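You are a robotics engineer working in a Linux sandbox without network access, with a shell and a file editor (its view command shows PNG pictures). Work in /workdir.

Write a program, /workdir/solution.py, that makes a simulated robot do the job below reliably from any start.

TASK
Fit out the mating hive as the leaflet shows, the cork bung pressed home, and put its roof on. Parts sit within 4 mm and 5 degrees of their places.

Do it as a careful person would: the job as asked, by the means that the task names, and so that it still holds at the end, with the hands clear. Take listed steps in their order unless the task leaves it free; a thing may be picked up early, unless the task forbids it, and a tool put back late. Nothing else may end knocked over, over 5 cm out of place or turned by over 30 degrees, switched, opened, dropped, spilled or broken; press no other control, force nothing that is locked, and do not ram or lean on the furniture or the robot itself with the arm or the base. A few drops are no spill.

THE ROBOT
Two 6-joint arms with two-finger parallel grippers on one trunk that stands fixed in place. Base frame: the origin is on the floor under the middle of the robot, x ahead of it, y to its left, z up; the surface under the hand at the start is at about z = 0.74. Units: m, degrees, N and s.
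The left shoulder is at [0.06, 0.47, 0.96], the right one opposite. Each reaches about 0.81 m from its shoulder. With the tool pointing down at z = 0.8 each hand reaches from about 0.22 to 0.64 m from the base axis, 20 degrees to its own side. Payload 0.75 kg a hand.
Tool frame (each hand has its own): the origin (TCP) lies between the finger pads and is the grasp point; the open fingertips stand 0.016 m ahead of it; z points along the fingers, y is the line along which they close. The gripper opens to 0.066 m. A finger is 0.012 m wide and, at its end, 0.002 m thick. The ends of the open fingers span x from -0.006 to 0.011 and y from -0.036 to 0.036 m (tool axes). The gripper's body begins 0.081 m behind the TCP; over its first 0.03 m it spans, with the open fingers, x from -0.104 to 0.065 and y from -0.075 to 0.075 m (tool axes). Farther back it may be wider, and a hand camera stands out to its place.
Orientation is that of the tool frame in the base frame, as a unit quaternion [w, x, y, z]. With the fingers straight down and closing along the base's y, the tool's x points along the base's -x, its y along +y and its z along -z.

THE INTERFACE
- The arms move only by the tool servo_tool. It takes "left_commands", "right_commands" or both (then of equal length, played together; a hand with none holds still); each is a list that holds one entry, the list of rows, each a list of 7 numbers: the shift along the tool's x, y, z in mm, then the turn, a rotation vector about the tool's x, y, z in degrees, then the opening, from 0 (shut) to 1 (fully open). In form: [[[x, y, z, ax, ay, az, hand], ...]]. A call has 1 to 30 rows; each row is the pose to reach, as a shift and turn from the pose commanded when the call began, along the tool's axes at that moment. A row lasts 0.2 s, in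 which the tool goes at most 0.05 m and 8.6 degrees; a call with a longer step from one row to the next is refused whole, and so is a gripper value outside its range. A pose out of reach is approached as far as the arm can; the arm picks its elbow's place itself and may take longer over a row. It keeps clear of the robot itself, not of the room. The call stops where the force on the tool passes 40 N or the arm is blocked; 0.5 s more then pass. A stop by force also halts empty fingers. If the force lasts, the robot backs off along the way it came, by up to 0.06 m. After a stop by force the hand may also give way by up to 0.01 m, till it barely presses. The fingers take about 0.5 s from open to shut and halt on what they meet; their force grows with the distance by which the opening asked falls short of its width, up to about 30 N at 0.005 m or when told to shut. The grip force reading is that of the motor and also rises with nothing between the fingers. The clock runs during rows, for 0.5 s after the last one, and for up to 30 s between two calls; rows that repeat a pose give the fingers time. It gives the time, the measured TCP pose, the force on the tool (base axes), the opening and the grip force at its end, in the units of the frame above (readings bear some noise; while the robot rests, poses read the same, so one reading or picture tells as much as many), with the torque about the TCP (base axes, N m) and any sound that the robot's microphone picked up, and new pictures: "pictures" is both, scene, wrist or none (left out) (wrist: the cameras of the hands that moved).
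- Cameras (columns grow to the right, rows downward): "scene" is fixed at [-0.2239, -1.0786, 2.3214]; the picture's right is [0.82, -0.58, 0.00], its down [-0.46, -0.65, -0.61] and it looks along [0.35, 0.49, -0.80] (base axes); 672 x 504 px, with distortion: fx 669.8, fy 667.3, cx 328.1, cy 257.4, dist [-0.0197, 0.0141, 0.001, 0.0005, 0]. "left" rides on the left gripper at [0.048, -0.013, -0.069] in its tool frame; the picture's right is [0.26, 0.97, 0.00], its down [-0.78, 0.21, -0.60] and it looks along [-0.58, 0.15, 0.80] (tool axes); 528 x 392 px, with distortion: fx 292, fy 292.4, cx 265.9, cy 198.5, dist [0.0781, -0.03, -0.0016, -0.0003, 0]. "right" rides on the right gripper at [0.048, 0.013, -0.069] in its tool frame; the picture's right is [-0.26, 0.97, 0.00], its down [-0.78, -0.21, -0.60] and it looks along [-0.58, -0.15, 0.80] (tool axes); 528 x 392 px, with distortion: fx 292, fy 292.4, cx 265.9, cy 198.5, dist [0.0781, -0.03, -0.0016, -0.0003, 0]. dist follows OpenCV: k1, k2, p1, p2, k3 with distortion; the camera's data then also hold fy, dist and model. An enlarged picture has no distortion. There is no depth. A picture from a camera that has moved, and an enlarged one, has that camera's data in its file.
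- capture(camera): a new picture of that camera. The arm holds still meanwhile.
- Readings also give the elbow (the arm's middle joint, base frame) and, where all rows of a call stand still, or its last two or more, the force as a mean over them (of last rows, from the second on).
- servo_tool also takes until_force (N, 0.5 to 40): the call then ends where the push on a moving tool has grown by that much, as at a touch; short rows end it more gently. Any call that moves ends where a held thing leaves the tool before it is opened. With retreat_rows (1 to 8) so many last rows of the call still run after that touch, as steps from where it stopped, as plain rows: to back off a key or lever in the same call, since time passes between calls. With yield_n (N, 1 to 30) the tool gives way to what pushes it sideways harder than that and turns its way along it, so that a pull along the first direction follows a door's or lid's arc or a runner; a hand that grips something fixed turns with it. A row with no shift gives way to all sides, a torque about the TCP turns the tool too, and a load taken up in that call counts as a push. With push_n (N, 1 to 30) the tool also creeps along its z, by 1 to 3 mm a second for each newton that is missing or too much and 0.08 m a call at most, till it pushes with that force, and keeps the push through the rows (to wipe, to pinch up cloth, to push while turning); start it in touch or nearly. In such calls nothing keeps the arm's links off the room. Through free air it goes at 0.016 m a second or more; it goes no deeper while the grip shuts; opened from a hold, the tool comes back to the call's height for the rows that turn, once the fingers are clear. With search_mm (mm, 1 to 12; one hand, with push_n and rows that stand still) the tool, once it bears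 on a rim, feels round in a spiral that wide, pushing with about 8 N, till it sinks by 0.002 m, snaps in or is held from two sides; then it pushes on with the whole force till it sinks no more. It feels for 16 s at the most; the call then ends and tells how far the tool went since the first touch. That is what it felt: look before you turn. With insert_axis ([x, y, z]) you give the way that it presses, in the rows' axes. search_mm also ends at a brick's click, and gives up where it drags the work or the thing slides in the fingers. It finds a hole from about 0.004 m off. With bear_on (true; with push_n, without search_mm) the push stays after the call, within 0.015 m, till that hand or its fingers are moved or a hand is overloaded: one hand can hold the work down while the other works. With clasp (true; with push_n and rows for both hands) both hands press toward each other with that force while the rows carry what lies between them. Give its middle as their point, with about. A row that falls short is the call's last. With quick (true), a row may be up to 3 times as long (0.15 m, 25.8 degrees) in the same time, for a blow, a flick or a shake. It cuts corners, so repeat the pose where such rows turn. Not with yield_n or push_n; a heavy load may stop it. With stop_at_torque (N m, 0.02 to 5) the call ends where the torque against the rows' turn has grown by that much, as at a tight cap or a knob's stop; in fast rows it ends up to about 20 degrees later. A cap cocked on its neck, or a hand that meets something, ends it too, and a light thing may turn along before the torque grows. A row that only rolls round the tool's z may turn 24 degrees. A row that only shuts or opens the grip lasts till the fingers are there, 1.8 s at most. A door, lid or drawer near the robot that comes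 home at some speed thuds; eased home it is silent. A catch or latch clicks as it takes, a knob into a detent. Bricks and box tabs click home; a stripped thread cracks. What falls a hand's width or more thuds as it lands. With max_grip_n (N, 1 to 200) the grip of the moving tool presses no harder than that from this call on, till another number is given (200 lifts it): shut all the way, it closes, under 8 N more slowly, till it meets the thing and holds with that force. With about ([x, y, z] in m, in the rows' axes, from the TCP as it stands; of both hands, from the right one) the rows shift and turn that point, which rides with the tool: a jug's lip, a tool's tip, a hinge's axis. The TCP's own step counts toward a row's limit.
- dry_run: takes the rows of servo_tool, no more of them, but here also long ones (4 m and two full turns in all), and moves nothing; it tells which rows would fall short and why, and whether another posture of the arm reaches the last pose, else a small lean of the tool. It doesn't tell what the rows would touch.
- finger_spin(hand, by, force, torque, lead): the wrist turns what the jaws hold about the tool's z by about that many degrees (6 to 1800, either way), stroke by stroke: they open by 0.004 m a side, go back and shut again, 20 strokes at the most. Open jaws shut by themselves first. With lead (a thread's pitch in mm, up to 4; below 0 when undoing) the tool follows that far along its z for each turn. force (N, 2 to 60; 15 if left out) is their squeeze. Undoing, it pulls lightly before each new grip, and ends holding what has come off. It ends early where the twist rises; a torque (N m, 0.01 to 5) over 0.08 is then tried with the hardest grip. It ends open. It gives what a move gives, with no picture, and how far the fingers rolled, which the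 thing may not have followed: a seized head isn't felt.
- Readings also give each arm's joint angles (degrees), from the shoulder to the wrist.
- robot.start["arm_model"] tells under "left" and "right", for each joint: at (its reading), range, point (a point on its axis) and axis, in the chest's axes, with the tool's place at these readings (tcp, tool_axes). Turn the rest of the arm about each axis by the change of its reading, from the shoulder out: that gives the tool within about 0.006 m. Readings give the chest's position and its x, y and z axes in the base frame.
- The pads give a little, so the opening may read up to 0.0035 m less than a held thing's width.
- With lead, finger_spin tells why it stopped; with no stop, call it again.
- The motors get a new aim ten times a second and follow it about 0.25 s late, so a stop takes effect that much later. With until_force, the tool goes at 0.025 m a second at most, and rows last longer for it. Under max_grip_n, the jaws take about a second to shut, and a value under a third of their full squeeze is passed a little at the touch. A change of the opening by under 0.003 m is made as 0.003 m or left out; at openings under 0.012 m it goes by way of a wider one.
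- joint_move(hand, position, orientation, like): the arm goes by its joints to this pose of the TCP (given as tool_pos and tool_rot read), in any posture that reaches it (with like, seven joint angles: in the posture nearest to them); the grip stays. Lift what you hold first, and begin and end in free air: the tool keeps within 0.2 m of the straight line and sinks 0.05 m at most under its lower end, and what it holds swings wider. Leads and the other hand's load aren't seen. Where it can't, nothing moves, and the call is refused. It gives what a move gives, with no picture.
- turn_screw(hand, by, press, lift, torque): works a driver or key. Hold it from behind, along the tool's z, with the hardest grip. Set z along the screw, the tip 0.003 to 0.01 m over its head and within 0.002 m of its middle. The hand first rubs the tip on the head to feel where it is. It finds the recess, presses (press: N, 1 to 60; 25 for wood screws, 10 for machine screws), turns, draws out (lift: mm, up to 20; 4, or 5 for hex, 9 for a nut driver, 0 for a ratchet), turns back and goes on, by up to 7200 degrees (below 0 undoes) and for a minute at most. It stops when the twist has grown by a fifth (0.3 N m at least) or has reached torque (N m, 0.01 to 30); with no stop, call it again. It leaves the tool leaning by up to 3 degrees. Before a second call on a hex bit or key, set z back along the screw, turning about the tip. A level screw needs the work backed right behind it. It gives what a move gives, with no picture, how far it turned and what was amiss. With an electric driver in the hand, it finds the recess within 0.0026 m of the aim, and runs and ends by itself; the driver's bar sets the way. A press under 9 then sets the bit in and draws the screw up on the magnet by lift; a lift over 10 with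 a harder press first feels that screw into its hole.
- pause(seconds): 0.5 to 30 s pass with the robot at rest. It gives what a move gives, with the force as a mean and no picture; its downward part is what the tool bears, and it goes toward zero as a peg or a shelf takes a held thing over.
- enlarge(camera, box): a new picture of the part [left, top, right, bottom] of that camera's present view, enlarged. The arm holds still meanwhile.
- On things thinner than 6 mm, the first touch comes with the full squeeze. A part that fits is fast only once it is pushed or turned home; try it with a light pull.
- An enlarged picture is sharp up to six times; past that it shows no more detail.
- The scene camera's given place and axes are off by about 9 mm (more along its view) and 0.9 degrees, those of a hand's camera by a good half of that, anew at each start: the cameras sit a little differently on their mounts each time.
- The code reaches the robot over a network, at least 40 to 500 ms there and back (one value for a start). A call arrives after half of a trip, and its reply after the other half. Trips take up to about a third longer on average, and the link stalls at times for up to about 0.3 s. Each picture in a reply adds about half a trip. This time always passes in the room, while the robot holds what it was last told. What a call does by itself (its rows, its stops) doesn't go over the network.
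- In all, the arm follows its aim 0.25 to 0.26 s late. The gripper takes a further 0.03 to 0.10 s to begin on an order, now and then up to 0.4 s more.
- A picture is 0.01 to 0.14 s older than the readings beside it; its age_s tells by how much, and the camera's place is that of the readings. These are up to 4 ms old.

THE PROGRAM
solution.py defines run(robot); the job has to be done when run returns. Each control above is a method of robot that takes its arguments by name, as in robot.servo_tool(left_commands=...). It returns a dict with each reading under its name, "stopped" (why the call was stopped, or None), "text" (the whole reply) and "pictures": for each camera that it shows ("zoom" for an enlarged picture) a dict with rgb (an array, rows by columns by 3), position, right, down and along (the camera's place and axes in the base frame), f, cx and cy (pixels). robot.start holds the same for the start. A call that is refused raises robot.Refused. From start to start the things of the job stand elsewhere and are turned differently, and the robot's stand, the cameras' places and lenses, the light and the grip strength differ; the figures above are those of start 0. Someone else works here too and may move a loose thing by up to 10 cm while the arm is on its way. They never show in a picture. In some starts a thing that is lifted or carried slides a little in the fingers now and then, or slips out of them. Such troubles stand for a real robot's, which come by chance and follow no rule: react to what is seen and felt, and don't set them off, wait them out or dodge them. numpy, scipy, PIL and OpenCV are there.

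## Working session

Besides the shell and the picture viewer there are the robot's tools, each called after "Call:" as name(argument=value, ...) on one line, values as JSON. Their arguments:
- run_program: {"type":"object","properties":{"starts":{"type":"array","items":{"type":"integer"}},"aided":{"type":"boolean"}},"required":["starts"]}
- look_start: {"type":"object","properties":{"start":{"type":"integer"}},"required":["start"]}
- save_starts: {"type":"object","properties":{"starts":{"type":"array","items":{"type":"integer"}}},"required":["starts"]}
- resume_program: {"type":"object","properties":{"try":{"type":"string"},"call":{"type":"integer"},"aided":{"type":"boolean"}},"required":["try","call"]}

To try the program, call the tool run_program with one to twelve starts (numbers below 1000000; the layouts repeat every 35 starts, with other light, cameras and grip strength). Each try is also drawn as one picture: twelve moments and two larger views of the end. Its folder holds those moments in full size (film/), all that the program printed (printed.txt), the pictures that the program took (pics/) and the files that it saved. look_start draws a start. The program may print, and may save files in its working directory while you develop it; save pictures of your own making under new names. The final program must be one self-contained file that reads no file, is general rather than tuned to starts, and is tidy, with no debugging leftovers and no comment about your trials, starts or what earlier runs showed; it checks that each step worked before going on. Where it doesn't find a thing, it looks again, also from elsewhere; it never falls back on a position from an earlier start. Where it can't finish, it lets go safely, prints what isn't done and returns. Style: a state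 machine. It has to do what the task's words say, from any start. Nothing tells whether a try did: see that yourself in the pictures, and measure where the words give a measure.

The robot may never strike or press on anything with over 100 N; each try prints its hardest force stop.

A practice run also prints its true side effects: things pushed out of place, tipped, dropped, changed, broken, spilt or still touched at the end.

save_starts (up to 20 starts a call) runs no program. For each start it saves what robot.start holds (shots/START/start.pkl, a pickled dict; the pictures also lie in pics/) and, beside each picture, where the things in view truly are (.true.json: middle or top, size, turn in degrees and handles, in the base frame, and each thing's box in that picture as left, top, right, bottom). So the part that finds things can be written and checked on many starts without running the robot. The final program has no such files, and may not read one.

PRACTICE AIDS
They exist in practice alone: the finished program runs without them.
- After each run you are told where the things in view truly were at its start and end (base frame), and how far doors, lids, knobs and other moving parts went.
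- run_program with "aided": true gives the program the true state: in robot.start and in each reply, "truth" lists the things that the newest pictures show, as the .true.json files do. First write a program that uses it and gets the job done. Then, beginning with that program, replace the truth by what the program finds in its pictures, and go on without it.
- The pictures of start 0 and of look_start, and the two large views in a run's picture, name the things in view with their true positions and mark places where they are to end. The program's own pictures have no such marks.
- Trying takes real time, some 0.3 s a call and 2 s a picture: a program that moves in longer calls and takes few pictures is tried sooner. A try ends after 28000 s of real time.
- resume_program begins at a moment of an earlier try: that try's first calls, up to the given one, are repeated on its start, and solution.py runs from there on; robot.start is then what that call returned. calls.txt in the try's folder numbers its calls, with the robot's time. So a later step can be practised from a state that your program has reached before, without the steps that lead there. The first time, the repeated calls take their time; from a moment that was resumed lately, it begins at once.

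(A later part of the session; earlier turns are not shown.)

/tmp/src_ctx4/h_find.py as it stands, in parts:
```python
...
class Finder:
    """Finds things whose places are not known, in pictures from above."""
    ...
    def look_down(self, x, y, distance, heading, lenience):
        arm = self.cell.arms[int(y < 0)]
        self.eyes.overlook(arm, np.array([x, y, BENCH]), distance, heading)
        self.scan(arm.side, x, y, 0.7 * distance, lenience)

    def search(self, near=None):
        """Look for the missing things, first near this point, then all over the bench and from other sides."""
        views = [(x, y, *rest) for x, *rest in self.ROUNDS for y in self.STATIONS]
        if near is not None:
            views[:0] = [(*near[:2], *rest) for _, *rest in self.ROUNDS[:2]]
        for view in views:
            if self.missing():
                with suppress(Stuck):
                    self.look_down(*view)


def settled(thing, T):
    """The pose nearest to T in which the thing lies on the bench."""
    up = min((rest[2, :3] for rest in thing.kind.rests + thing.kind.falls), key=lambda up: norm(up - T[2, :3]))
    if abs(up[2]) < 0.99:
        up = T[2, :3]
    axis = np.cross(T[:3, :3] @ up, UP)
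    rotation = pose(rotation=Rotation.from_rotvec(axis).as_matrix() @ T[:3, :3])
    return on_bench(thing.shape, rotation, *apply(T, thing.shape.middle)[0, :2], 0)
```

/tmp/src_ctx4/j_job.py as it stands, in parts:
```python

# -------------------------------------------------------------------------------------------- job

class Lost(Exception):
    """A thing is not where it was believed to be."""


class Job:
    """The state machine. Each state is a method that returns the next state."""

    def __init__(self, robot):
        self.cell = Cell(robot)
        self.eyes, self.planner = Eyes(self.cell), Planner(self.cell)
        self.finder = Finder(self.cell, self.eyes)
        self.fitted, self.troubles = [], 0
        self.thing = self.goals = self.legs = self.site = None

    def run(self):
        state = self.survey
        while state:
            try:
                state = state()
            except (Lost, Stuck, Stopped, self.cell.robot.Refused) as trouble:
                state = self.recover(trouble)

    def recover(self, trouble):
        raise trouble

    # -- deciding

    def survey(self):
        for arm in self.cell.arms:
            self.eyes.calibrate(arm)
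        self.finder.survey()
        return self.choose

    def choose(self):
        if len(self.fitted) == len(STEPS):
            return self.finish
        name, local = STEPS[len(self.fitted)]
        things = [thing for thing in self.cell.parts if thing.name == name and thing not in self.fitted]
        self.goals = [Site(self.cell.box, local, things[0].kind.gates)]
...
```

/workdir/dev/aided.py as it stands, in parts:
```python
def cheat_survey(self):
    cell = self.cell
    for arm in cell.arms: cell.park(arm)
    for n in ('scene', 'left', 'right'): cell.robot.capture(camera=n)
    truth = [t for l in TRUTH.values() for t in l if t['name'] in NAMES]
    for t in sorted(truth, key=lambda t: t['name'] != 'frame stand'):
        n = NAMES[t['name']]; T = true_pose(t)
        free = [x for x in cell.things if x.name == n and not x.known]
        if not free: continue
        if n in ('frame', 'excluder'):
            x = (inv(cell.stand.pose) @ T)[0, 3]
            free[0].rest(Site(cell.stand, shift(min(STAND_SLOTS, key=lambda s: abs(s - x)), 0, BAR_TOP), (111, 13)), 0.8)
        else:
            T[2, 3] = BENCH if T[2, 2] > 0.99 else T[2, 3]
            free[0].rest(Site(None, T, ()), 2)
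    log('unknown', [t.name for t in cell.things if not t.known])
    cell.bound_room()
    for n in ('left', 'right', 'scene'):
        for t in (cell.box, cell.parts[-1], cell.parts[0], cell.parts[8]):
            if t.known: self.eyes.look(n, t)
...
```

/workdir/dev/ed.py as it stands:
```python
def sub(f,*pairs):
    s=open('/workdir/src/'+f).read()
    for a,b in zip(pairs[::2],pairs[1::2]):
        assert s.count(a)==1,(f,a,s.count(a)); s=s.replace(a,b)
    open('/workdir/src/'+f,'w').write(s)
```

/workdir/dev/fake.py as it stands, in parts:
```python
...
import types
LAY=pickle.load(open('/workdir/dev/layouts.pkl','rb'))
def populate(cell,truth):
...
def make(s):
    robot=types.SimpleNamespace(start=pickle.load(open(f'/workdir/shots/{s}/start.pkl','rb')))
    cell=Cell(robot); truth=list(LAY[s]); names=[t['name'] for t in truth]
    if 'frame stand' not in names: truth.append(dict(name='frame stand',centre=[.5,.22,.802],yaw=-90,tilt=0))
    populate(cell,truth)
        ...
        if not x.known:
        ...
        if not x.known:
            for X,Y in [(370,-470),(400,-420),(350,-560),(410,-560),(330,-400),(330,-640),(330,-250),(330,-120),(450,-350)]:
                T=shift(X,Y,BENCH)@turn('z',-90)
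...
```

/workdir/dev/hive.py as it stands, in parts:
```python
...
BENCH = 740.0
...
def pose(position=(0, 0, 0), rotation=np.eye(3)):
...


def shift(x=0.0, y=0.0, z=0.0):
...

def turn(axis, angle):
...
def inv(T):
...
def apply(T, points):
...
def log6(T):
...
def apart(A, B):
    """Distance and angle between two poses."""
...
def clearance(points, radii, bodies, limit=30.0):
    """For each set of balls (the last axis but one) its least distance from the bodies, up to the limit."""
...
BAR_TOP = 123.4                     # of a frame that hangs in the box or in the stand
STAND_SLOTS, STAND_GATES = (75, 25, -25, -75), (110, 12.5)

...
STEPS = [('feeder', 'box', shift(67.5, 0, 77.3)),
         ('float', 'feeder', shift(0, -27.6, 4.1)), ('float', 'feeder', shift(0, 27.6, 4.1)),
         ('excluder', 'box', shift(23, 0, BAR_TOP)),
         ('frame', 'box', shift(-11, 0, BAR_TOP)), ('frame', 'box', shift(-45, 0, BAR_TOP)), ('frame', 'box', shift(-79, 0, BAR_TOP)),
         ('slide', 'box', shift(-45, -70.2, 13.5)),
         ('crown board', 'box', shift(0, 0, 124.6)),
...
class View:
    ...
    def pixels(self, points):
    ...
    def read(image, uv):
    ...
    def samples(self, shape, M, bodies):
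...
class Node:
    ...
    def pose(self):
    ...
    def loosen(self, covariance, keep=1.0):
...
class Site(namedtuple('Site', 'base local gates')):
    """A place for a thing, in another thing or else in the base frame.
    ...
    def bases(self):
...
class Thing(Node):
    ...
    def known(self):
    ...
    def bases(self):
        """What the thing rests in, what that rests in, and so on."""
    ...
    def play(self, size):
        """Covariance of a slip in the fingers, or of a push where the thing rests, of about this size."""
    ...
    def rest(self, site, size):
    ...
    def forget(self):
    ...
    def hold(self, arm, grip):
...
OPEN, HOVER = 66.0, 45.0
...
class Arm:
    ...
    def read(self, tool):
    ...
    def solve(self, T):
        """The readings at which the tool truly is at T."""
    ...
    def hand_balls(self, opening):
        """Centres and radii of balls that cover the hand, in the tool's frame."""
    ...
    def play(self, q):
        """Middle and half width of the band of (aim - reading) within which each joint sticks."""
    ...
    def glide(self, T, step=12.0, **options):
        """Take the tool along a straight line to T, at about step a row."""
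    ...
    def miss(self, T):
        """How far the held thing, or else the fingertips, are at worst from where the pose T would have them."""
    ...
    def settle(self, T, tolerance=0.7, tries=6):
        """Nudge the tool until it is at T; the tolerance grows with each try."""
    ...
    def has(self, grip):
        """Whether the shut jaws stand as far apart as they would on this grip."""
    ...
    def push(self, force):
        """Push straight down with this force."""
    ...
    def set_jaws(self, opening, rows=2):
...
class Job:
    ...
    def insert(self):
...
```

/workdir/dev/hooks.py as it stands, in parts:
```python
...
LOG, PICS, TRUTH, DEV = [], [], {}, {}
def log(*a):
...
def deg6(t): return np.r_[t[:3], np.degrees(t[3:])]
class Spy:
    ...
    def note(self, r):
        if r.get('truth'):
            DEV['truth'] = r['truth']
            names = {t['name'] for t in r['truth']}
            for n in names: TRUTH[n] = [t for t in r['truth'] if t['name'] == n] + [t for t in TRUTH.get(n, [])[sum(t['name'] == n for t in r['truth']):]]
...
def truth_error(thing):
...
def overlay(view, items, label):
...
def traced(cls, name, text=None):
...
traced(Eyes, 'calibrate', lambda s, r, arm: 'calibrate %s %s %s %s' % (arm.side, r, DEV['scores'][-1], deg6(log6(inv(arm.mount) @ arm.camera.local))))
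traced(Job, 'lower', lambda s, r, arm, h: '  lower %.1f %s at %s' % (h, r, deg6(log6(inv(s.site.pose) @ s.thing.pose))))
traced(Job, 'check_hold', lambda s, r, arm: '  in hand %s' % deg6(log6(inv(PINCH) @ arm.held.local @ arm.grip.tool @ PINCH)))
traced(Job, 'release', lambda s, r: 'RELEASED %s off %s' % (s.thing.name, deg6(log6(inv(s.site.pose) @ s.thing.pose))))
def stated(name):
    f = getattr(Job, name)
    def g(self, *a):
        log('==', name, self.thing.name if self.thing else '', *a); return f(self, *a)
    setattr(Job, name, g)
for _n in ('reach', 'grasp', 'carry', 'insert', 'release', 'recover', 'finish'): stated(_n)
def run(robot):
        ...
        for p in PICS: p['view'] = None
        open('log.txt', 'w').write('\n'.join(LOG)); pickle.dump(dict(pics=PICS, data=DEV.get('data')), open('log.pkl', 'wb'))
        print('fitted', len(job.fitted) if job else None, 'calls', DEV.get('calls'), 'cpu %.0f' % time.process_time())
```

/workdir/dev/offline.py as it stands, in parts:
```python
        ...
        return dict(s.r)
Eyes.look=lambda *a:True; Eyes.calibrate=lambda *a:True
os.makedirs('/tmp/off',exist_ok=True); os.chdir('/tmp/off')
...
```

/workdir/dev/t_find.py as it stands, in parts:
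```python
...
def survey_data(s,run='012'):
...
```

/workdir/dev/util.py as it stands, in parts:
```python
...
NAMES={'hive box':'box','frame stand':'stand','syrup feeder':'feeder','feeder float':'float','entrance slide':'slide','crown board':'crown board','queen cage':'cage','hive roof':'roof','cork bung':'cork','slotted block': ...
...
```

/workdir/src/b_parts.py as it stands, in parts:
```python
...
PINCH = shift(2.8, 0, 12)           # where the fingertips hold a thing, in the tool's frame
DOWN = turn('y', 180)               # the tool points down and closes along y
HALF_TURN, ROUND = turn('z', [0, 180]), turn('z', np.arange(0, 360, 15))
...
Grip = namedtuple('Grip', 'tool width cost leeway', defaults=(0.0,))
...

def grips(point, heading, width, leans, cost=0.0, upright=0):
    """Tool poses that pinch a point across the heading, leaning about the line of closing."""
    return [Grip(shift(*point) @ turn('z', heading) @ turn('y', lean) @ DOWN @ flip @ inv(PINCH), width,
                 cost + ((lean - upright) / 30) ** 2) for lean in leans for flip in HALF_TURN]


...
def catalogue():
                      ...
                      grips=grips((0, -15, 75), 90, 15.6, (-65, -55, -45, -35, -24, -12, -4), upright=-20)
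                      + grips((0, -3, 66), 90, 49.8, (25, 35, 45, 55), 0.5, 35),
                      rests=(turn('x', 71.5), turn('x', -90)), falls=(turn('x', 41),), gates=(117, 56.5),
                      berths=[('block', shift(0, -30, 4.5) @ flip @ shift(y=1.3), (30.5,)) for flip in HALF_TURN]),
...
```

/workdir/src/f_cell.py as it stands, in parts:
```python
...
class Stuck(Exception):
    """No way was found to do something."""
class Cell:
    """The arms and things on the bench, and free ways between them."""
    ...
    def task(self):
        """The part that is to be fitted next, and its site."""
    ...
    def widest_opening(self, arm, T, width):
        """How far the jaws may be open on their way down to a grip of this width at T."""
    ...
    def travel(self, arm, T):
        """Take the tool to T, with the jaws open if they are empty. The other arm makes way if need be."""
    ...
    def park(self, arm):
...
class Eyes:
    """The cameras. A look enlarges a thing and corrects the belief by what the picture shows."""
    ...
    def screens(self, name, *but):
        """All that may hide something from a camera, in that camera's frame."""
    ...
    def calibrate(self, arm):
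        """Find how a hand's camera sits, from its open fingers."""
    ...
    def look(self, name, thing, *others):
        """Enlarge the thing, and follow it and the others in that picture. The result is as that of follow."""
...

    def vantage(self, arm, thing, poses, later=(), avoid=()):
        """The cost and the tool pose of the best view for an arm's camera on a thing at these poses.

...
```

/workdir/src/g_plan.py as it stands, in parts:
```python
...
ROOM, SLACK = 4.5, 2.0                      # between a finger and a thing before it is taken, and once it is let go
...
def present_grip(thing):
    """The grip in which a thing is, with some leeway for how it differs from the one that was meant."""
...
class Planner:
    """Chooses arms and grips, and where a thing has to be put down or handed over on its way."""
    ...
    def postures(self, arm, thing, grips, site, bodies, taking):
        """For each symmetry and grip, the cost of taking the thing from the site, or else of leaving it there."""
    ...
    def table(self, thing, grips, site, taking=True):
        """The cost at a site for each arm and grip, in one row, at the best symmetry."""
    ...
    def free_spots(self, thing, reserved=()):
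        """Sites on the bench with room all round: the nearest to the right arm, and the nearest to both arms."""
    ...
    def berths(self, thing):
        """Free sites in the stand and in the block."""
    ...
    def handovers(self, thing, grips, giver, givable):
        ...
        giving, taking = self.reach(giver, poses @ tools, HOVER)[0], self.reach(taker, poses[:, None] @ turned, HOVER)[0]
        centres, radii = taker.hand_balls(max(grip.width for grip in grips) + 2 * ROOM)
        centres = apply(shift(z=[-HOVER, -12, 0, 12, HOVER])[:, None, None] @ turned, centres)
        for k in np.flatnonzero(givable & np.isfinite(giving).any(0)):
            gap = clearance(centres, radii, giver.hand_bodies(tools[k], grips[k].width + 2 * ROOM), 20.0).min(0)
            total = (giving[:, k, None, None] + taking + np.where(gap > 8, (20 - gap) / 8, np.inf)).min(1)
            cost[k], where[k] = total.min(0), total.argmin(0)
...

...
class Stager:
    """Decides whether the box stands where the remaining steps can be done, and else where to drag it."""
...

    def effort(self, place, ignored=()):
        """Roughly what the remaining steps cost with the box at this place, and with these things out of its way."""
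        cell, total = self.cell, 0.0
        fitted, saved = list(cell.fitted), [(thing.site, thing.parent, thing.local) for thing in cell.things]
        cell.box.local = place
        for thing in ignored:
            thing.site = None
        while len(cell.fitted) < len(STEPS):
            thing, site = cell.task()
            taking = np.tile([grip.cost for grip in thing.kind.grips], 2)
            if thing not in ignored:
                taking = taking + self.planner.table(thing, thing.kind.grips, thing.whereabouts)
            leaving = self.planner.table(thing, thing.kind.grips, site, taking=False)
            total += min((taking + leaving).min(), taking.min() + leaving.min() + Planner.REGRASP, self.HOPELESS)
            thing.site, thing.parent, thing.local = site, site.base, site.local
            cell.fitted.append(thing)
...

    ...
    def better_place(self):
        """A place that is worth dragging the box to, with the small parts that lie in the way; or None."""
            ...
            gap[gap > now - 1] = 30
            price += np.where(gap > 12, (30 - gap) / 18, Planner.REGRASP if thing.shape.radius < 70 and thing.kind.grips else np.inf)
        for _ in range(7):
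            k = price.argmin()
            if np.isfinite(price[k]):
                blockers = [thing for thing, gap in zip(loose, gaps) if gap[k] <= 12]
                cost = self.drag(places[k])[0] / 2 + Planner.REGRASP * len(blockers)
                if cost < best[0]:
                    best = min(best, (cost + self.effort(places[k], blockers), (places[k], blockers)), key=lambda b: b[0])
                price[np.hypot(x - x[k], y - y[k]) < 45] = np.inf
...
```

```bash
cd /workdir && python3 - <<'EOF'
import sys; sys.path.insert(0,'/workdir/dev')
from ed import sub
sub('b_parts.py',
'''def grips(point, heading, width, leans, cost=0.0, upright=0):
    """Tool poses that pinch a point across the heading, leaning about the line of closing."""
    return [Grip(shift(*point) @ turn('z', heading) @ turn('y', lean) @ DOWN @ flip @ inv(PINCH), width,
                 cost + ((lean - upright) / 30) ** 2) for lean in leans for flip in HALF_TURN]
''','''def grips(point, heading, width, leans, cost=0.0, upright=0, cants=(0,)):
    """Tool poses that pinch a point across the heading, leaning about the line of closing, or canted against it."""
    return [Grip(shift(*point) @ turn('z', heading) @ turn('y', lean) @ turn('x', cant) @ DOWN @ flip @ inv(PINCH), width,
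                 cost + ((lean - upright) / 30) ** 2 + abs(cant) / 2) for lean in leans for cant in cants for flip in HALF_TURN]
''',
"""+ grips((0, -3, 66), 90, 49.8, (25, 35, 45, 55), 0.5, 35),""",
"""+ grips((0, -3, 66), 90, 49.8, (25, 35, 45, 55), 0.5, 35)
                      + grips((0, -3, 62), 90, 49.8, (70, 90, 110), 0.5, 75, (0, -10, 10, -20, 20)),""")
sub('g_plan.py',
"""        centres, radii = taker.hand_balls(max(grip.width for grip in grips) + 2 * ROOM)
        centres = apply(shift(z=[-HOVER, -12, 0, 12, HOVER])[:, None, None] @ turned, centres)
""","""        centres, radii = map(np.array, zip(*[taker.hand_balls(grip.width + 2 * ROOM) for grip in grips]))
        centres = apply(shift(z=[-HOVER, -12, 0, 12, HOVER])[:, None, None] @ turned, centres)
""",
"gap = clearance(centres, radii, giver","gap = clearance(centres, radii[0], giver",
"np.where(gap > 8, (20 - gap) / 8, np.inf)","np.where(gap > 7, (20 - gap) / 5, np.inf)",
"""            price += np.where(gap > 12, (30 - gap) / 18, Planner.REGRASP if thing.shape.radius < 70 and thing.kind.grips else np.inf)
        for _ in range(7):
            k = price.argmin()
            if np.isfinite(price[k]):
""","""            small = thing.shape.radius < 70 and thing.kind.grips
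            movable = small and np.isfinite(self.planner.table(thing, thing.kind.grips, thing.whereabouts).min())
            price += np.where(gap > 12, (30 - gap) / 18, Planner.REGRASP if movable else np.inf)
        for tried in range(40):
            k = price.argmin()
            if np.isfinite(price[k]) and (tried < 8 or best[0] > self.HOPELESS - self.WORTH):
""")
EOF
python3 build.py; sed -i 's/(330,-250),(330,-120),(450,-350)/(330,-250),(330,-120),(450,-350),(330,-480),(340,-540),(420,-640),(400,-760)/' dev/fake.py
cd dev && export OMP_NUM_THREADS=1 OPENBLAS_NUM_THREADS=1 && time (python3 study3.py 0 2 4 11 12 > /tmp/a.txt 2>&1 & python3 study3.py 13 16 17 18 19 > /tmp/b.txt 2>&1; wait; cat /tmp/a.txt /tmp/b.txt)
```

```text
 0 box (394,-83)    3 -> (420,-200) ['feeder', 'float'] [0 R0>(330,-740)] [0 R0>(430,-460)]
      | feed 0 R0 | floa 0 R0 | floa 0 R12 | excl 3 R24 | fram 7 L0>stand R35 | fram 7 L0>stand R35 | fram 11 L0>stand R35 | slid 7 R35>block R4 | crow 7 L0>stand R24 | cork 7 R24 | cage 5 R55 | roof 0 R0
 2 box (527,-157)  -88
      | feed 0 R0 | floa 0 R0 | floa 0 R0 | excl 2 R24 | fram 2 R35 | fram 8 L24>stand R24 | fram 11 L24>stand R24 | slid 18 R90>(430,-336) R35>block R4 | crow 8 L12>stand R24 | cork 0 R0 | cage 1 R12 | roof 0 R12
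 4 box (417,-81)    0 -> (420,-240) ['float', 'float', 'slide', 'cage'] [0 R0>(410,-620)] [0 R0>(330,-740)] [1 R70>(430,-696)] [0 R0>(430,-540)]
      | feed 15 R35>(350,-40) R0 | floa 0 R0 | floa 0 R0 | excl 11 L45>air R24 | fram 9 L35>air R35 | fram 9 L35>air R35 | fram 13 L45>air R24 | slid 8 R35>block R12 | crow 10 L0>stand R45 | cork 4 R35 | cage 0 R0 | roof 0 R0
11 box (635,-100)   11 -> (420,-120) ['feeder', 'cork', 'cage'] [0 R0>(410,-620)] [0 R0>(330,-740)] [0 R0>(450,-360)]
      | feed 0 R0 | floa 0 R0 | floa 0 R12 | excl 6 L45 | fram 2 L35 | fram 2 L35 | fram 5 L35 | slid 14 R70>(410,-576) R35>block R12 | crow 4 L35 | cork 0 R0 | cage 0 R0 | roof 0 R0
12 box (521,-17)  -84
      | feed 1 R24 | floa 0 R12 | floa 2 R24 | excl 11 L45>air R24 | fram 9 L35>air R35 | fram 2 L35 | fram 5 L24 | slid 7 R70>air L35 | crow 4 L45 | cork 2 R24 | cage 4 R35 | roof 3 R35
13 box (546,-26)  101 -> (380,-100) ['feeder', 'slide'] [0 R0>(410,-620)] [1 R70>(330,-696)]
      | feed 0 R0 | floa 0 R0 | floa 0 R0 | excl 12 L35>air R24 | fram 10 L24>air R35 | fram 10 L24>air R35 | fram 20 L0>stand L35>air R24 | slid inf NONE | crow 3 L24 | cork 3 L24 | cage 1 R12 | roof 0 R0
16 box (653,-130)  172 -> (440,-240) ['feeder', 'float', 'cork'] [0 R0>(470,-480)] [0 R0>(330,-740)] [0 R0>(450,-600)]
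      | feed 0 R0 | floa 0 R0 | floa 0 R0 | excl 11 L45>air R24 | fram 9 L35>air R35 | fram 9 L35>air R35 | fram 13 L45>air R24 | slid 7 R35>block R4 | crow 12 L12>stand R45 | cork 0 R0 | cage 3 R35 | roof 1 R24
17 box (539,-74)  163 -> (420,-20) []
      | feed 0 R12 | floa 0 R12 | floa 0 R12 | excl 2 L24 | fram 2 L35 | fram 5 L45 | fram 19 L0>stand L35>air R24 | slid 8 R55>air L35 | crow 1 L24 | cork 0 L0 | cage 1 R12 | roof 1 R24
18 box (532,-255) -166 -> (480,-240) []
      | feed 0 R12 | floa 0 R12 | floa 0 R12 | excl 3 R24 | fram 8 L24>stand R24 | fram 8 L24>stand R24 | fram 11 L24>stand R24 | slid inf NONE | crow 7 L12>stand R12 | cork 0 R0 | cage 0 R0 | roof 0 R0
19 box (528,-10)    3 -> (400,-40) ['cork'] [0 R0>(390,-660)]
      | feed 0 R12 | floa 0 R12 | floa 1 R24 | excl 2 L24 | fram 1 L24 | fram 1 L12 | fram 3 L12 | slid 14 R70>(370,-216) R35>block R12 | crow 1 L24 | cork 1 R12 | cage 0 R0 | roof 0 R12
real	3m38.351s
user	6m16.441s
sys	0m5.820s
```

```bash
cd /workdir/dev && sed -i 's/^for s,x,y in .*/for s,x,y in [(13,380,-100),(13,360,-160),(13,340,-60),(18,480,-240)]:/' study4.py && python3 study4.py; python3 - <<'EOF'
from fake import *
for s in (4,13,18):
    print(s,[(t['name'][:9],[round(c*1000) for c in t['centre'][:2]],t['yaw']) for t in LAY[s] if 'frame' not in t['name'][4:] and t['name'] in NAMES])
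from t_find import survey_data
for s in (39,48):
    try: print(s,[(t['name'][:9],[round(c*1000) for c in t['centre'][:2]],t['yaw']) for t in survey_data(s)[2] if 'block' in t['name']])
    except Exception as e: print(e)
EOF
```

```text
13 slide [0.334, -0.094, 0.744] -76.0 71 box [ 380. -100.] 101 stand [367. 236.] block [ 370. -470.] False
   take 
   leave Rt4:1
   berth Rt11:1 Rt4:1 Re25:0 Re34:0 Re44:0
   berth Rt55:0 Rt45:0 Rt35:0 Rt24:0 Rt11:0 Rt4:0
13 slide [0.334, -0.094, 0.744] -76.0 71 box [ 360. -160.] 101 stand [367. 236.] block [ 370. -470.] False
   take 
   leave Rt24:3 Rt11:1 Rt11:0 Rt4:0
   berth Rt11:1 Rt4:1 Re25:0 Re34:0 Re44:0
   berth Rt55:0 Rt45:0 Rt35:0 Rt24:0 Rt11:0 Rt4:0
13 slide [0.334, -0.094, 0.744] -76.0 71 box [340. -60.] 101 stand [367. 236.] block [ 370. -470.] False
   take 
   leave Rt4:0
   berth Rt11:1 Rt4:1 Re25:0 Re34:0 Re44:0
   berth Rt55:0 Rt45:0 Rt35:0 Rt24:0 Rt11:0 Rt4:0
18 slide [0.324, -0.723, 0.744] -108.0 71 box [ 480. -240.] -166 stand [434.  49.] block [0. 0.] False
   take Re34:2 Re34:2 Re54:2 Re70:0 Re70:0 Re70:1 Re70:1 Re70:1 Re71:2 Re71:2 Re71:2 Re89:0 Re89:1 Re89:1 Re89:1 Re89:1 Re89:1 Re89:1 Re89:1 Re110:0 Re110:1 Re109:1 Re109:1 Re109:2 Re108:2 Re108:2
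   leave Rt4:1
4 [('hive box', [417, -96], 0.0), ('queen exc', [469, 91], -74.0), ('syrup fee', [585, -39], -179.0), ('feeder fl', [393, -243], 89.0), ('feeder fl', [471, -281], 8.0), ('entrance ', [324, -349], -118.0), ('crown boa', [493, 463], 95.0), ('queen cag', [331, -231], -42.0), ('hive roof', [627, -406], 81.0), ('cork bung', [680, -169], 99.0), ('frame sta', [447, 163], -74.0), ('slotted b', [405, -455], -90.0)]
13 [('hive box', [561, -24], 101.0), ('queen exc', [342, 165], -110.0), ('syrup fee', [341, -234], -91.0), ('feeder fl', [327, -310], -77.0), ('feeder fl', [533, -218], -55.0), ('entrance ', [334, -94], -76.0), ('crown boa', [510, 527], 47.0), ('queen cag', [289, -491], 135.0), ('hive roof', [566, -385], -170.0), ('cork bung', [324, 52], -1.0), ('frame sta', [367, 236], -110.0)]
18 [('hive box', [529, -241], -166.0), ('queen exc', [406, -20], -112.0), ('syrup fee', [382, -400], -94.0), ('feeder fl', [317, -207], -162.0), ('feeder fl', [294, -519], -19.0), ('entrance ', [324, -723], -108.0), ('crown boa', [417, 349], 16.0), ('queen cag', [268, -616], -5.0), ('hive roof', [548, -588], -80.0), ('cork bung', [364, -115], 167.0), ('frame sta', [434, 49], -112.0)]
[Errno 2] No such file or directory: '/workdir/runs/012_start39/log.pkl'
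48 [('slotted b', [355, -405], -90.0)]
```

```bash
cd /workdir && python3 - <<'EOF'
import sys; sys.path.insert(0,'/workdir/dev')
from ed import sub
sub('g_plan.py',
'''    def effort(self, place, ignored=()):
        """Roughly what the remaining steps cost with the box at this place, and with these things out of its way."""
        cell, total = self.cell, 0.0
        fitted, saved = list(cell.fitted), [(thing.site, thing.parent, thing.local) for thing in cell.things]
        cell.box.local = place
        for thing in ignored:
            thing.site = None
        while len(cell.fitted) < len(STEPS):
            thing, site = cell.task()
            taking = np.tile([grip.cost for grip in thing.kind.grips], 2)
            if thing not in ignored:
                taking = taking + self.planner.table(thing, thing.kind.grips, thing.whereabouts)
            leaving = self.planner.table(thing, thing.kind.grips, site, taking=False)
            total += min((taking + leaving).min(), taking.min() + leaving.min() + Planner.REGRASP, self.HOPELESS)
''','''    def effort(self, place, ignored=(), limit=np.inf):
        """Roughly what the remaining steps cost with the box at this place, and with these things out of its way."""
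        cell, total = self.cell, 0.0
        fitted, saved = list(cell.fitted), [(thing.site, thing.parent, thing.local) for thing in cell.things]
        cell.box.local = place
        for thing in ignored:
            thing.site = None
        while len(cell.fitted) < len(STEPS) and total < limit:
            thing, site = cell.task()
            taking = np.tile([grip.cost for grip in thing.kind.grips], 2)
            if thing not in ignored:
                taking = taking + self.planner.table(thing, thing.kind.grips, thing.whereabouts)
            leaving = self.planner.table(thing, thing.kind.grips, site, taking=False)
            indirect = taking.min() + leaving.min() + Planner.REGRASP * (1 + 2 / max(np.isfinite(leaving).sum(), 1))
            if np.isfinite(indirect) and cell.fitted == fitted and thing not in ignored:
                indirect = self.planner.plan(thing, [site])[0]
            total += min((taking + leaving).min(), indirect, self.HOPELESS)
''',
"self.effort(places[k], blockers), (places[k], blockers))","self.effort(places[k], blockers, best[0] - cost), (places[k], blockers))")
sub('f_cell.py',
'''    def vantage(self, arm''','''    def inspect(self, thing):
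        """Bring a free hand's camera to a good view of a thing, and tell whether the thing is seen there."""
        views = [(*self.vantage(arm, thing, [thing.pose]), arm) for arm in self.cell.arms if not arm.held]
        for _, T, arm in sorted(views, key=lambda view: view[0]):
            if T is not None:
                self.cell.travel(arm, T)
                seen = self.look(arm.side, thing, *thing.bases[::-1])
                if seen is not None:
                    return seen
        return False

    def vantage(self, arm''')
sub('h_find.py',
'''        arm = self.cell.arms[int(y < 0)]
''','''        arm = self.cell.arms[int(y < 0)]
        arm = arm.other if arm.held else arm
''',
'''                with suppress(Stuck):
                    self.look_down(*view)
''','''                with suppress(Stuck):
                    self.look_down(*view)

    def survey(self):
        """Find everything. The excluder and the frames hang in the stand, and are told apart by their bars."""
        stand, hanging = self.cell.stand, [thing for thing in self.cell.parts if thing.name in ('excluder', 'frame')]
        sites = [Site(stand, shift(x, 0, BAR_TOP), STAND_GATES) for x in STAND_SLOTS]
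        for thing, site in zip(hanging, sites):
            thing.rest(site, 0.8)
        self.search()
''')
s=open('/workdir/src/j_job.py').read()
open('/workdir/src/j_job.py','w').write('''

# -------------------------------------------------------------------------------------------- job

class Lost(Exception):
    """A thing is not where it was believed to be."""


class Job:
    """The state machine. Each state is a method that returns the next state."""
    TROUBLES, LEGS = 25, 12         # how many are borne in all, and for one step
    NUDGES = (0, 0), (0, 0), (1, 0), (-1, 0), (0, 1), (0, -1), (0, 0)

    def __init__(self, robot):
        self.cell = Cell(robot)
        self.eyes, self.planner = Eyes(self.cell), Planner(self.cell)
        self.finder, self.stager = Finder(self.cell, self.eyes), Stager(self.cell, self.planner)
        self.thing = self.goals = self.legs = self.site = self.trouble = self.failure = None
        self.haunts, self.troubles, self.attempts = [], 0, 0

    def run(self):
        state = self.survey
        while state:
            try:
                state = state()
            except (Lost, Stuck, Stopped, self.cell.robot.Refused) as trouble:
                self.trouble, self.troubles = trouble, self.troubles + 1
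                state = self.recover if self.troubles < self.TROUBLES + 5 else self.report

    # -- deciding

    def survey(self):
        for arm in self.cell.arms:
            self.eyes.calibrate(arm)
        self.finder.survey()
        return self.choose

    def choose(self):
        """Take up the next step, or first get the box to where the steps can be done."""
        cell = self.cell
        if self.failure or len(cell.fitted) == len(STEPS):
            return self.finish
        missing = [thing.name for thing in self.finder.missing() if thing is not cell.block]
        if missing:
            return self.give_up('not found: ' + ', '.join(missing))
        self.thing, site = cell.task()
        self.goals, self.haunts = [site], []
        better = self.stager.better_place()
        if better:
            place, blockers = better
            if not blockers:
                self.thing, self.goals = cell.box, [Site(None, place, ())]
            elif len(cell.fitted) > 2 or not self.planner.plan(self.thing, self.goals)[1]:
                track = [(cell.box.shape, T) for T in self.stager.track(place)]
                self.thing, self.goals = blockers[0], self.planner.free_spots(blockers[0], track)
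        return self.plan

    def plan(self):
        thing = self.thing
        self.legs = (self.stager.drag(self.goals[0].pose) if thing is self.cell.box else self.planner.plan(thing, self.goals))[1]
        if not self.legs:
            return self.give_up(f'no way to move the {thing.name}')
        return self.carry if thing.holder else self.reach

    # -- taking

    def reach(self):
        thing, (arm, grip, _) = self.thing, self.legs[0]
        bodies = self.cell.room + self.cell.bodies(thing) + (arm.other.bodies() if thing.holder else [])
        cost = self.planner.postures(arm, thing, [grip], thing.whereabouts, bodies, True)[:, 0]
        arm.grip = grip._replace(tool=thing.kind.symmetry[cost.argmin()] @ grip.tool)
        expected = thing.pose @ arm.grip.tool
        self.cell.travel(arm, shift(z=HOVER) @ expected)
        if not self.eyes.look(arm.side, thing, *thing.bases[::-1]):
            raise Lost(thing)
        distance, angle = apart(expected, thing.pose @ arm.grip.tool)
        return self.grasp if distance < 12 and angle < 8 or thing.holder else self.plan

    def grasp(self):
        thing, arm = self.thing, self.legs[0].arm
        self.attempts += 1
        if self.attempts > self.LEGS and not self.failure:
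            return self.give_up(f'the {thing.name} does not get to its place')
        opening = self.cell.widest_opening(arm, thing.pose @ arm.grip.tool, arm.grip.width)
        arm.glide(shift(z=22) @ thing.pose @ arm.grip.tool, jaws=opening)
        if self.eyes.look(arm.side, thing) is False:
            raise Lost(thing)
        T = thing.pose @ arm.grip.tool
        arm.settle(shift(z=22) @ T, 1.5)
        arm.glide(T, 8)
        arm.settle(T, 0.9, 4)
        arm.set_jaws(0)
        if not arm.has(arm.grip):
            arm.set_jaws(opening)
            raise Lost(thing)
        return self.drag if thing is self.cell.box else self.lift

    def lift(self):
        thing, arm = self.thing, self.legs[0].arm
        giver, origin, T = thing.holder, thing.whereabouts, arm.tool.pose
        thing.hold(arm, arm.grip)
        arm.held = thing
        if giver:
            giver.held = None
            giver.set_jaws(giver.grip.width + 2 * ROOM)
            giver.glide(shift(z=HOVER) @ giver.tool.pose)
        else:
            self.haunts = [origin]
            arm.glide(shift(z=12) @ T, 6, free=False)
            arm.glide(shift(z=max(origin.rise, HOVER)) @ T)
        self.check_hold(arm)
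        distance, angle = apart(inv(thing.local) @ PINCH, arm.grip.tool @ PINCH)
        return self.carry if distance < 4 and angle < 5 else self.plan

    def check_hold(self, arm):
        if not arm.has(arm.grip) or self.eyes.look(arm.side, arm.held) is False:
            raise Lost(arm.held)

    def drag(self):
        arm, grip, self.site = self.legs[0]
        self.thing.hold(arm, arm.grip)
        arm.held = self.thing
        arm.glide(self.tool_at(0), 10, free=False)
        self.site = Site(None, settled(self.thing, self.thing.pose), ())
        return self.release

    # -- bringing

    def tool_at(self, height, nudge=(0, 0)):
        """The tool's pose with the held thing this high over its site. Over its rails, the slide keeps off the wall."""
        aside = -5 * (self.thing.name == 'slide' and self.site.base is self.cell.box and height > self.site.gates[-1] + 5)
        return shift(z=height) @ self.site.pose @ shift(*nudge) @ shift(y=aside) @ inv(self.thing.local)

    def carry(self):
        thing, (arm, _, site) = self.thing, self.legs[0]
        if site.gates is None:
            self.cell.travel(arm, site.pose @ inv(thing.local))
            thing.loosen(thing.play(1))
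            self.check_hold(arm)
            self.legs.pop(0)
            return self.reach
        bodies = self.cell.room + self.cell.bodies(thing)
        cost = self.planner.postures(arm, thing, [present_grip(thing)], site, bodies, False)[:, 0]
        if np.isinf(cost.min()):
            raise Stuck(f'the {thing.name} cannot be put down as it is held')
        self.site = site._replace(local=site.local @ thing.kind.symmetry[cost.argmin()])
        self.cell.travel(arm, self.tool_at(site.rise + 5))
        thing.loosen(thing.play(1))
        self.haunts = [self.site] + self.haunts[-1:]
        if site.gates:
            poses = [shift(z=gate + 3) @ self.site.pose for gate in site.gates]
            _, T = self.eyes.vantage(arm.other, thing, poses, arm.bodies(arm.solve(self.tool_at(0))), [arm.camera.pose[:3, 2]])
            if T is not None:
                self.cell.travel(arm.other, T)
        return self.insert

    def watch(self, arm):
        """Look at the held thing and its site from both hands."""
        seen = [self.eyes.look(side, self.thing, *self.site.bases[::-1]) for side in (arm.other.side, arm.side)]
        if not arm.has(arm.grip) or not any(seen):
            raise Lost(self.thing)

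    def align(self, arm, height, nudge):
        for _ in range(4):
            arm.settle(self.tool_at(height, nudge), 1.5, 2)
            self.watch(arm)
            error = arm.miss(self.tool_at(height, nudge))
            arm.settle(self.tool_at(height, nudge))
            if error < 2.5:
                return

    def height(self):
        return (self.thing.pose - self.site.pose)[2, 3]

    def lower(self, arm, height, nudge=(0, 0)):
        """Go down to this height in stages, and tell whether the thing got there."""
        start = self.height()
        for stage in np.linspace(start, height, 2 + int(max(start - height, 0) / 32))[1:]:
            arm.glide(self.tool_at(stage, nudge), 6, free=False)
            if self.height() > max(stage, 0) + 3:
                return False
        return True

    def insert(self):
        arm, gates = self.thing.holder, self.site.gates
        if not gates:
            self.watch(arm)
            arm.glide(self.tool_at(6))
            arm.settle(self.tool_at(6), 1.5, 3)
            self.lower(arm, -1.5)
        for gate, below in zip(gates, [gate + 6 for gate in gates[1:]] + [-1.5]):
            for nudge in self.NUDGES:
                self.align(arm, gate + 3.5, nudge)
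                if self.lower(arm, max(gate - 7, -1.5), nudge) and (below > gate - 9 or self.lower(arm, below)):
                    break
                if self.thing.name == 'cork' and self.height() < 5:
                    break
                self.thing.loosen(self.thing.play(1))
                self.watch(arm)
            else:
                raise Stuck(f'the {self.thing.name} does not go in')
        return self.press if self.thing.name == 'cork' and self.site.base else self.release

    def press(self):
        arm = self.thing.holder
        for force in (12, 20, 30):
            arm.push(force)
            self.thing.loosen(self.thing.play(1))
            self.watch(arm)
        return self.release

    def release(self):
        thing, arm = self.thing, self.thing.holder
        arm.set_jaws(arm.grip.width + 2 * SLACK + 1)
        arm.held = None
        thing.rest(self.site, 4 if thing is self.cell.box else 1.5)
        T = arm.tool.pose
        arm.glide(shift(z=15) @ T, 6, free=False)
        arm.glide(shift(z=HOVER) @ T)
        arm.set_jaws(OPEN)
        return self.verify

    def verify(self):
        """See where the thing has come to rest, and count the step as done if that is its place."""
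        thing, arm, site = self.thing, self.legs[0].arm, self.site
        seen = [self.eyes.look(side, thing, *site.bases[::-1]) for side in (arm.side, arm.other.side)[:1 + bool(site.gates)]]
        if not any(seen):
            raise Lost(thing)
        if len(self.legs) > 1:
            return self.plan
        if thing in self.cell.parts and not self.failure and self.cell.task()[0] is thing and site.base is self.cell.task()[1].base:
            if not seated(thing, site):
                return self.plan
            self.cell.fitted.append(thing)
            self.attempts = 0
        return self.choose

    # -- troubles

    def recover(self):
        """Draw the hands back from whatever they were doing, and go on from what is known."""
        for arm in self.cell.arms:
            thing = arm.held
            if thing is self.cell.box:
                arm.set_jaws(arm.grip.width + 2 * ROOM)
                arm.held = None
                thing.rest(Site(None, settled(thing, thing.pose), ()), 4)
            elif thing and not arm.has(arm.grip):
                arm.held = None
                thing.forget()
            if arm.tool.pose[2, 3] < BENCH + 200:
                with suppress(Stopped):
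                    arm.glide(shift(z=HOVER) @ arm.tool.pose, 8, free=False)
        if self.troubles > self.TROUBLES and not self.failure:
            return self.give_up('too many troubles')
        if isinstance(self.trouble, Lost) or not self.thing.known:
            return self.seek
        return self.plan if self.thing.holder else self.choose

    def seek(self):
        """Find a lost thing: in the hand, where it last stood or was to go, or anywhere on the bench."""
        thing = self.trouble.args[0] if isinstance(self.trouble, Lost) else self.thing
        near = thing.pose[:3, 3]
        if thing.holder:
            thing.loosen(thing.play(6))
            self.eyes.inspect(thing)
            return self.plan
        for site in [thing.site] if thing.site else self.haunts:
            thing.rest(site, 3)
            if self.eyes.inspect(thing):
                return self.choose
        root = (thing.bases or [thing])[-1]
        (thing if root is not thing and self.eyes.inspect(root) else root).forget()
        self.finder.search(near)
        return self.plan if any(arm.held for arm in self.cell.arms) else self.choose

    def give_up(self, reason):
        """Put down what is in the hand, if a place for it is found, and stop."""
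        first, self.failure = not self.failure, self.failure or reason
        if first and self.thing and self.thing.holder:
            self.goals = self.planner.berths(self.thing) + self.planner.free_spots(self.thing)
            return self.plan
        return self.finish

    def finish(self):
        for arm in self.cell.arms:
            self.cell.park(arm)
        return self.report

    def report(self):
        left = [step[0] for step in STEPS[len(self.cell.fitted):]]
        print(f'Not done: {", ".join(left)} ({self.failure or self.trouble}).' if left else 'The hive is fitted out and roofed.')


def seated(thing, site):
    """Whether a thing sits well within the task's bounds, with no corner riding up on anything."""
    distance, angle = apart(site.pose @ shift(*thing.shape.middle), thing.pose @ shift(*thing.shape.middle))
    lift = (apply(thing.pose, thing.shape.corners) - apply(site.pose, thing.shape.corners))[:, 2].max()
    return distance < 3.3 and angle < 4 and lift < 3


def run(robot):
    Job(robot).run()
''')
s=open('/workdir/dev/hooks.py').read()
s=s.replace("traced(Job, 'lower', lambda s, r, arm, h:","traced(Job, 'lower', lambda s, r, arm, h, *a:")
s=s.replace("traced(Job, 'release', lambda s, r: 'RELEASED %s off %s'","traced(Stager, 'better_place', lambda s, r: 'STAGE %s' % ((r[0][:2, 3], [t.name for t in r[1]]) if r else None,))\ntraced(Arm, 'push', lambda s, r, f: '  push %s at %s force %s' % (f, deg6(log6(inv(DEV['job'].site.pose) @ DEV['job'].thing.pose)), DEV['move'][s.side + '_wrist_force']) + DEV['move']['text'][:160].replace('\\n', '|'))\ntraced(Job, 'verify', lambda s, r: 'RELEASED %s off %s'")
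s=s.replace("log('==', name, self.thing.name if self.thing else '', *a)","log('==', name, self.thing.name if self.thing else '', *a, repr(self.trouble)[:150] if name == 'recover' else '')")
s=s.replace("('reach', 'grasp', 'carry', 'insert', 'release', 'recover', 'finish')","('reach', 'grasp', 'drag', 'carry', 'insert', 'press', 'release', 'recover', 'seek', 'give_up', 'finish')")
s=s.replace("len(job.fitted) if job","len(job.cell.fitted) if job")
s=s.replace("""            DEV['truth'] = r['truth']
""","""            DEV['truth'] = r['truth']; DEV.setdefault('history', []).append((DEV.get('calls', 0), r['truth']))
""")
s=s.replace("data=DEV.get('data'))","data=DEV.get('data'), history=DEV.get('history'))")
s=s.replace("def stated(name):","""Thing.__repr__ = lambda s: s.name
_try_at, _spot = Finder.try_at, Finder.spot
def try_at(self, name, view, shape, T, size):
    r = _try_at(self, name, view, shape, T, size)
    if r[1] and (size < 2 or r[1].score > 0.45):
        ok = r[1].score > self.SURE.get(DEV['sought'].name, 0.5)
        overlay(view, [(view.pixels(apply(r[1].pose, shape.points[view.samples(shape, r[1].pose, self.eyes.screens(name))])).astype(np.float16), ok)], '%s %.2f' % (DEV['sought'].name[:5], r[1].score))
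        if size < 2: log('  pic', len(PICS) - 1, name, 'try', DEV['sought'].name, '%.2f %.2f' % (r[0], r[1].score), apply(self.eyes.cameras[name].pose @ r[1].pose, shape.middle)[0])
    return r
def spot(self, name, chart, thing, lenience):
    DEV['sought'] = thing; r = _spot(self, name, chart, thing, lenience)
    if r: log('FOUND', thing.name, thing.pose[:3, 3], truth_error(thing))
    return r
Finder.try_at, Finder.spot = try_at, spot
traced(Finder, 'look_down', lambda s, r, *a: 'look_down %s missing %s' % (np.array(a), s.missing()))
def stated(name):""")
open('/workdir/dev/hooks.py','w').write(s)
s=open('/workdir/dev/aided.py').read().replace("(111, 13)","STAND_GATES"); open('/workdir/dev/aided.py','w').write(s)
EOF
python3 build.py dev/truth.py dev/hooks.py dev/aided.py && sed -i 's/Eyes.look=lambda \*a:True; /Eyes.look=lambda *a:True; Arm.push=lambda *a:None; /' dev/offline.py && cd dev && export OMP_NUM_THREADS=1 && (python3 offline.py 10 > /tmp/a.txt 2>&1 & python3 offline.py 8 > /tmp/b.txt 2>&1; wait; cat /tmp/a.txt /tmp/b.txt; grep -h "PLAN\|STAGE\|recover\|give" /tmp/off/log10.txt | cut -c1-150 | head -50)
```

```text
solution.py 2059 lines
The hive is fitted out and roofed.
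fitted 12 calls 301 cpu 129
10 645.3999999999992
The hive is fitted out and roofed.
fitted 12 calls 277 cpu 42
8 633.9999999999993
   5    8.6 PLAN feeder 1.5 R35>box 
   5    8.6 PLAN feeder inf NONE 
   5    8.6 PLAN feeder 0.2 R12>box 
   5    8.6 PLAN feeder 1.5 R35>box 
   5    8.6 PLAN feeder 7.3 R12>(330,-20) R24>box 
   5    8.6 STAGE (array([400., -60.]), ['cork']) (11.5s)
   5    8.6 PLAN feeder inf NONE 
   5    8.6 PLAN cork 0.0 R0>(430,-560) 
  18   34.3 PLAN feeder 0.2 R12>box 
  18   34.3 PLAN feeder 0.6 R24>box 
  18   34.3 PLAN feeder 1.9 R35>box 
  18   34.3 PLAN feeder 2.3 R35>box 
  18   34.3 PLAN feeder 7.4 R0>(330,-40) R24>box 
  18   34.3 PLAN feeder 1.5 R35>box 
  18   34.3 STAGE (array([400., -60.]), []) (10.4s)
  27   53.4 PLAN feeder 0.2 R12>box 
  27   53.4 STAGE None (2.0s)
  27   53.4 PLAN feeder 0.2 R12>box 
  43   85.4 PLAN float 0.3 R12>feeder 
  43   85.4 STAGE None (2.0s)
  43   85.4 PLAN float 0.3 R12>feeder 
  60  121.5 PLAN float 0.1 R0>feeder 
  60  121.5 STAGE None 
  60  121.5 PLAN float 0.1 R0>feeder 
  77  155.6 PLAN excluder 2.7 L24>box 
  77  155.6 STAGE None 
  77  155.6 PLAN excluder 2.7 L24>box 
 100  202.7 PLAN frame 0.9 L24>box 
 100  202.7 STAGE None 
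 100  202.7 PLAN frame 0.9 L24>box 
 121  251.4 PLAN frame 0.6 L24>box 
 121  251.4 STAGE None 
 121  251.4 PLAN frame 0.6 L24>box 
 142  294.5 PLAN frame 2.7 L12>box 
 142  294.5 STAGE None 
 142  294.5 PLAN frame 2.7 L12>box 
 163  335.4 PLAN slide inf NONE (2.9s)
 163  335.4 PLAN slide 14.2 R70>(387,-41) L45>air R35>box (4.6s)
 163  335.4 PLAN slide 21.4 R90>(328,-17) L90>air R45>box (4.7s)
 163  335.4 PLAN slide 14.1 R70>(387,-61) L45>air R35>box (4.7s)
 163  335.4 PLAN slide 28.1 R90>(330,-3) L70>air R35>box (3.3s)
 163  335.4 PLAN slide 14.0 R90>(330,-43) L70>air R35>box (4.1s)
 163  335.4 PLAN slide 14.1 R70>(387,-61) L45>air R35>box (4.4s)
 163  335.4 PLAN slide 13.9 R45>(393,19) L70>air R35>box (4.5s)
 163  335.4 PLAN slide 14.1 R70>(387,-61) L45>air R35>box (3.9s)
 163  335.4 STAGE (array([ 400., -260.]), []) (43.7s)
 173  359.2 PLAN slide 14.1 R70>(387,-61) L45>air R35>box (3.8s)
 173  359.2 STAGE None (4.7s)
 173  359.2 PLAN slide 14.1 R70>(387,-61) L45>air R35>box (4.0s)
 187  387.8 PLAN slide 7.6 L45>air R35>box (3.9s)
```

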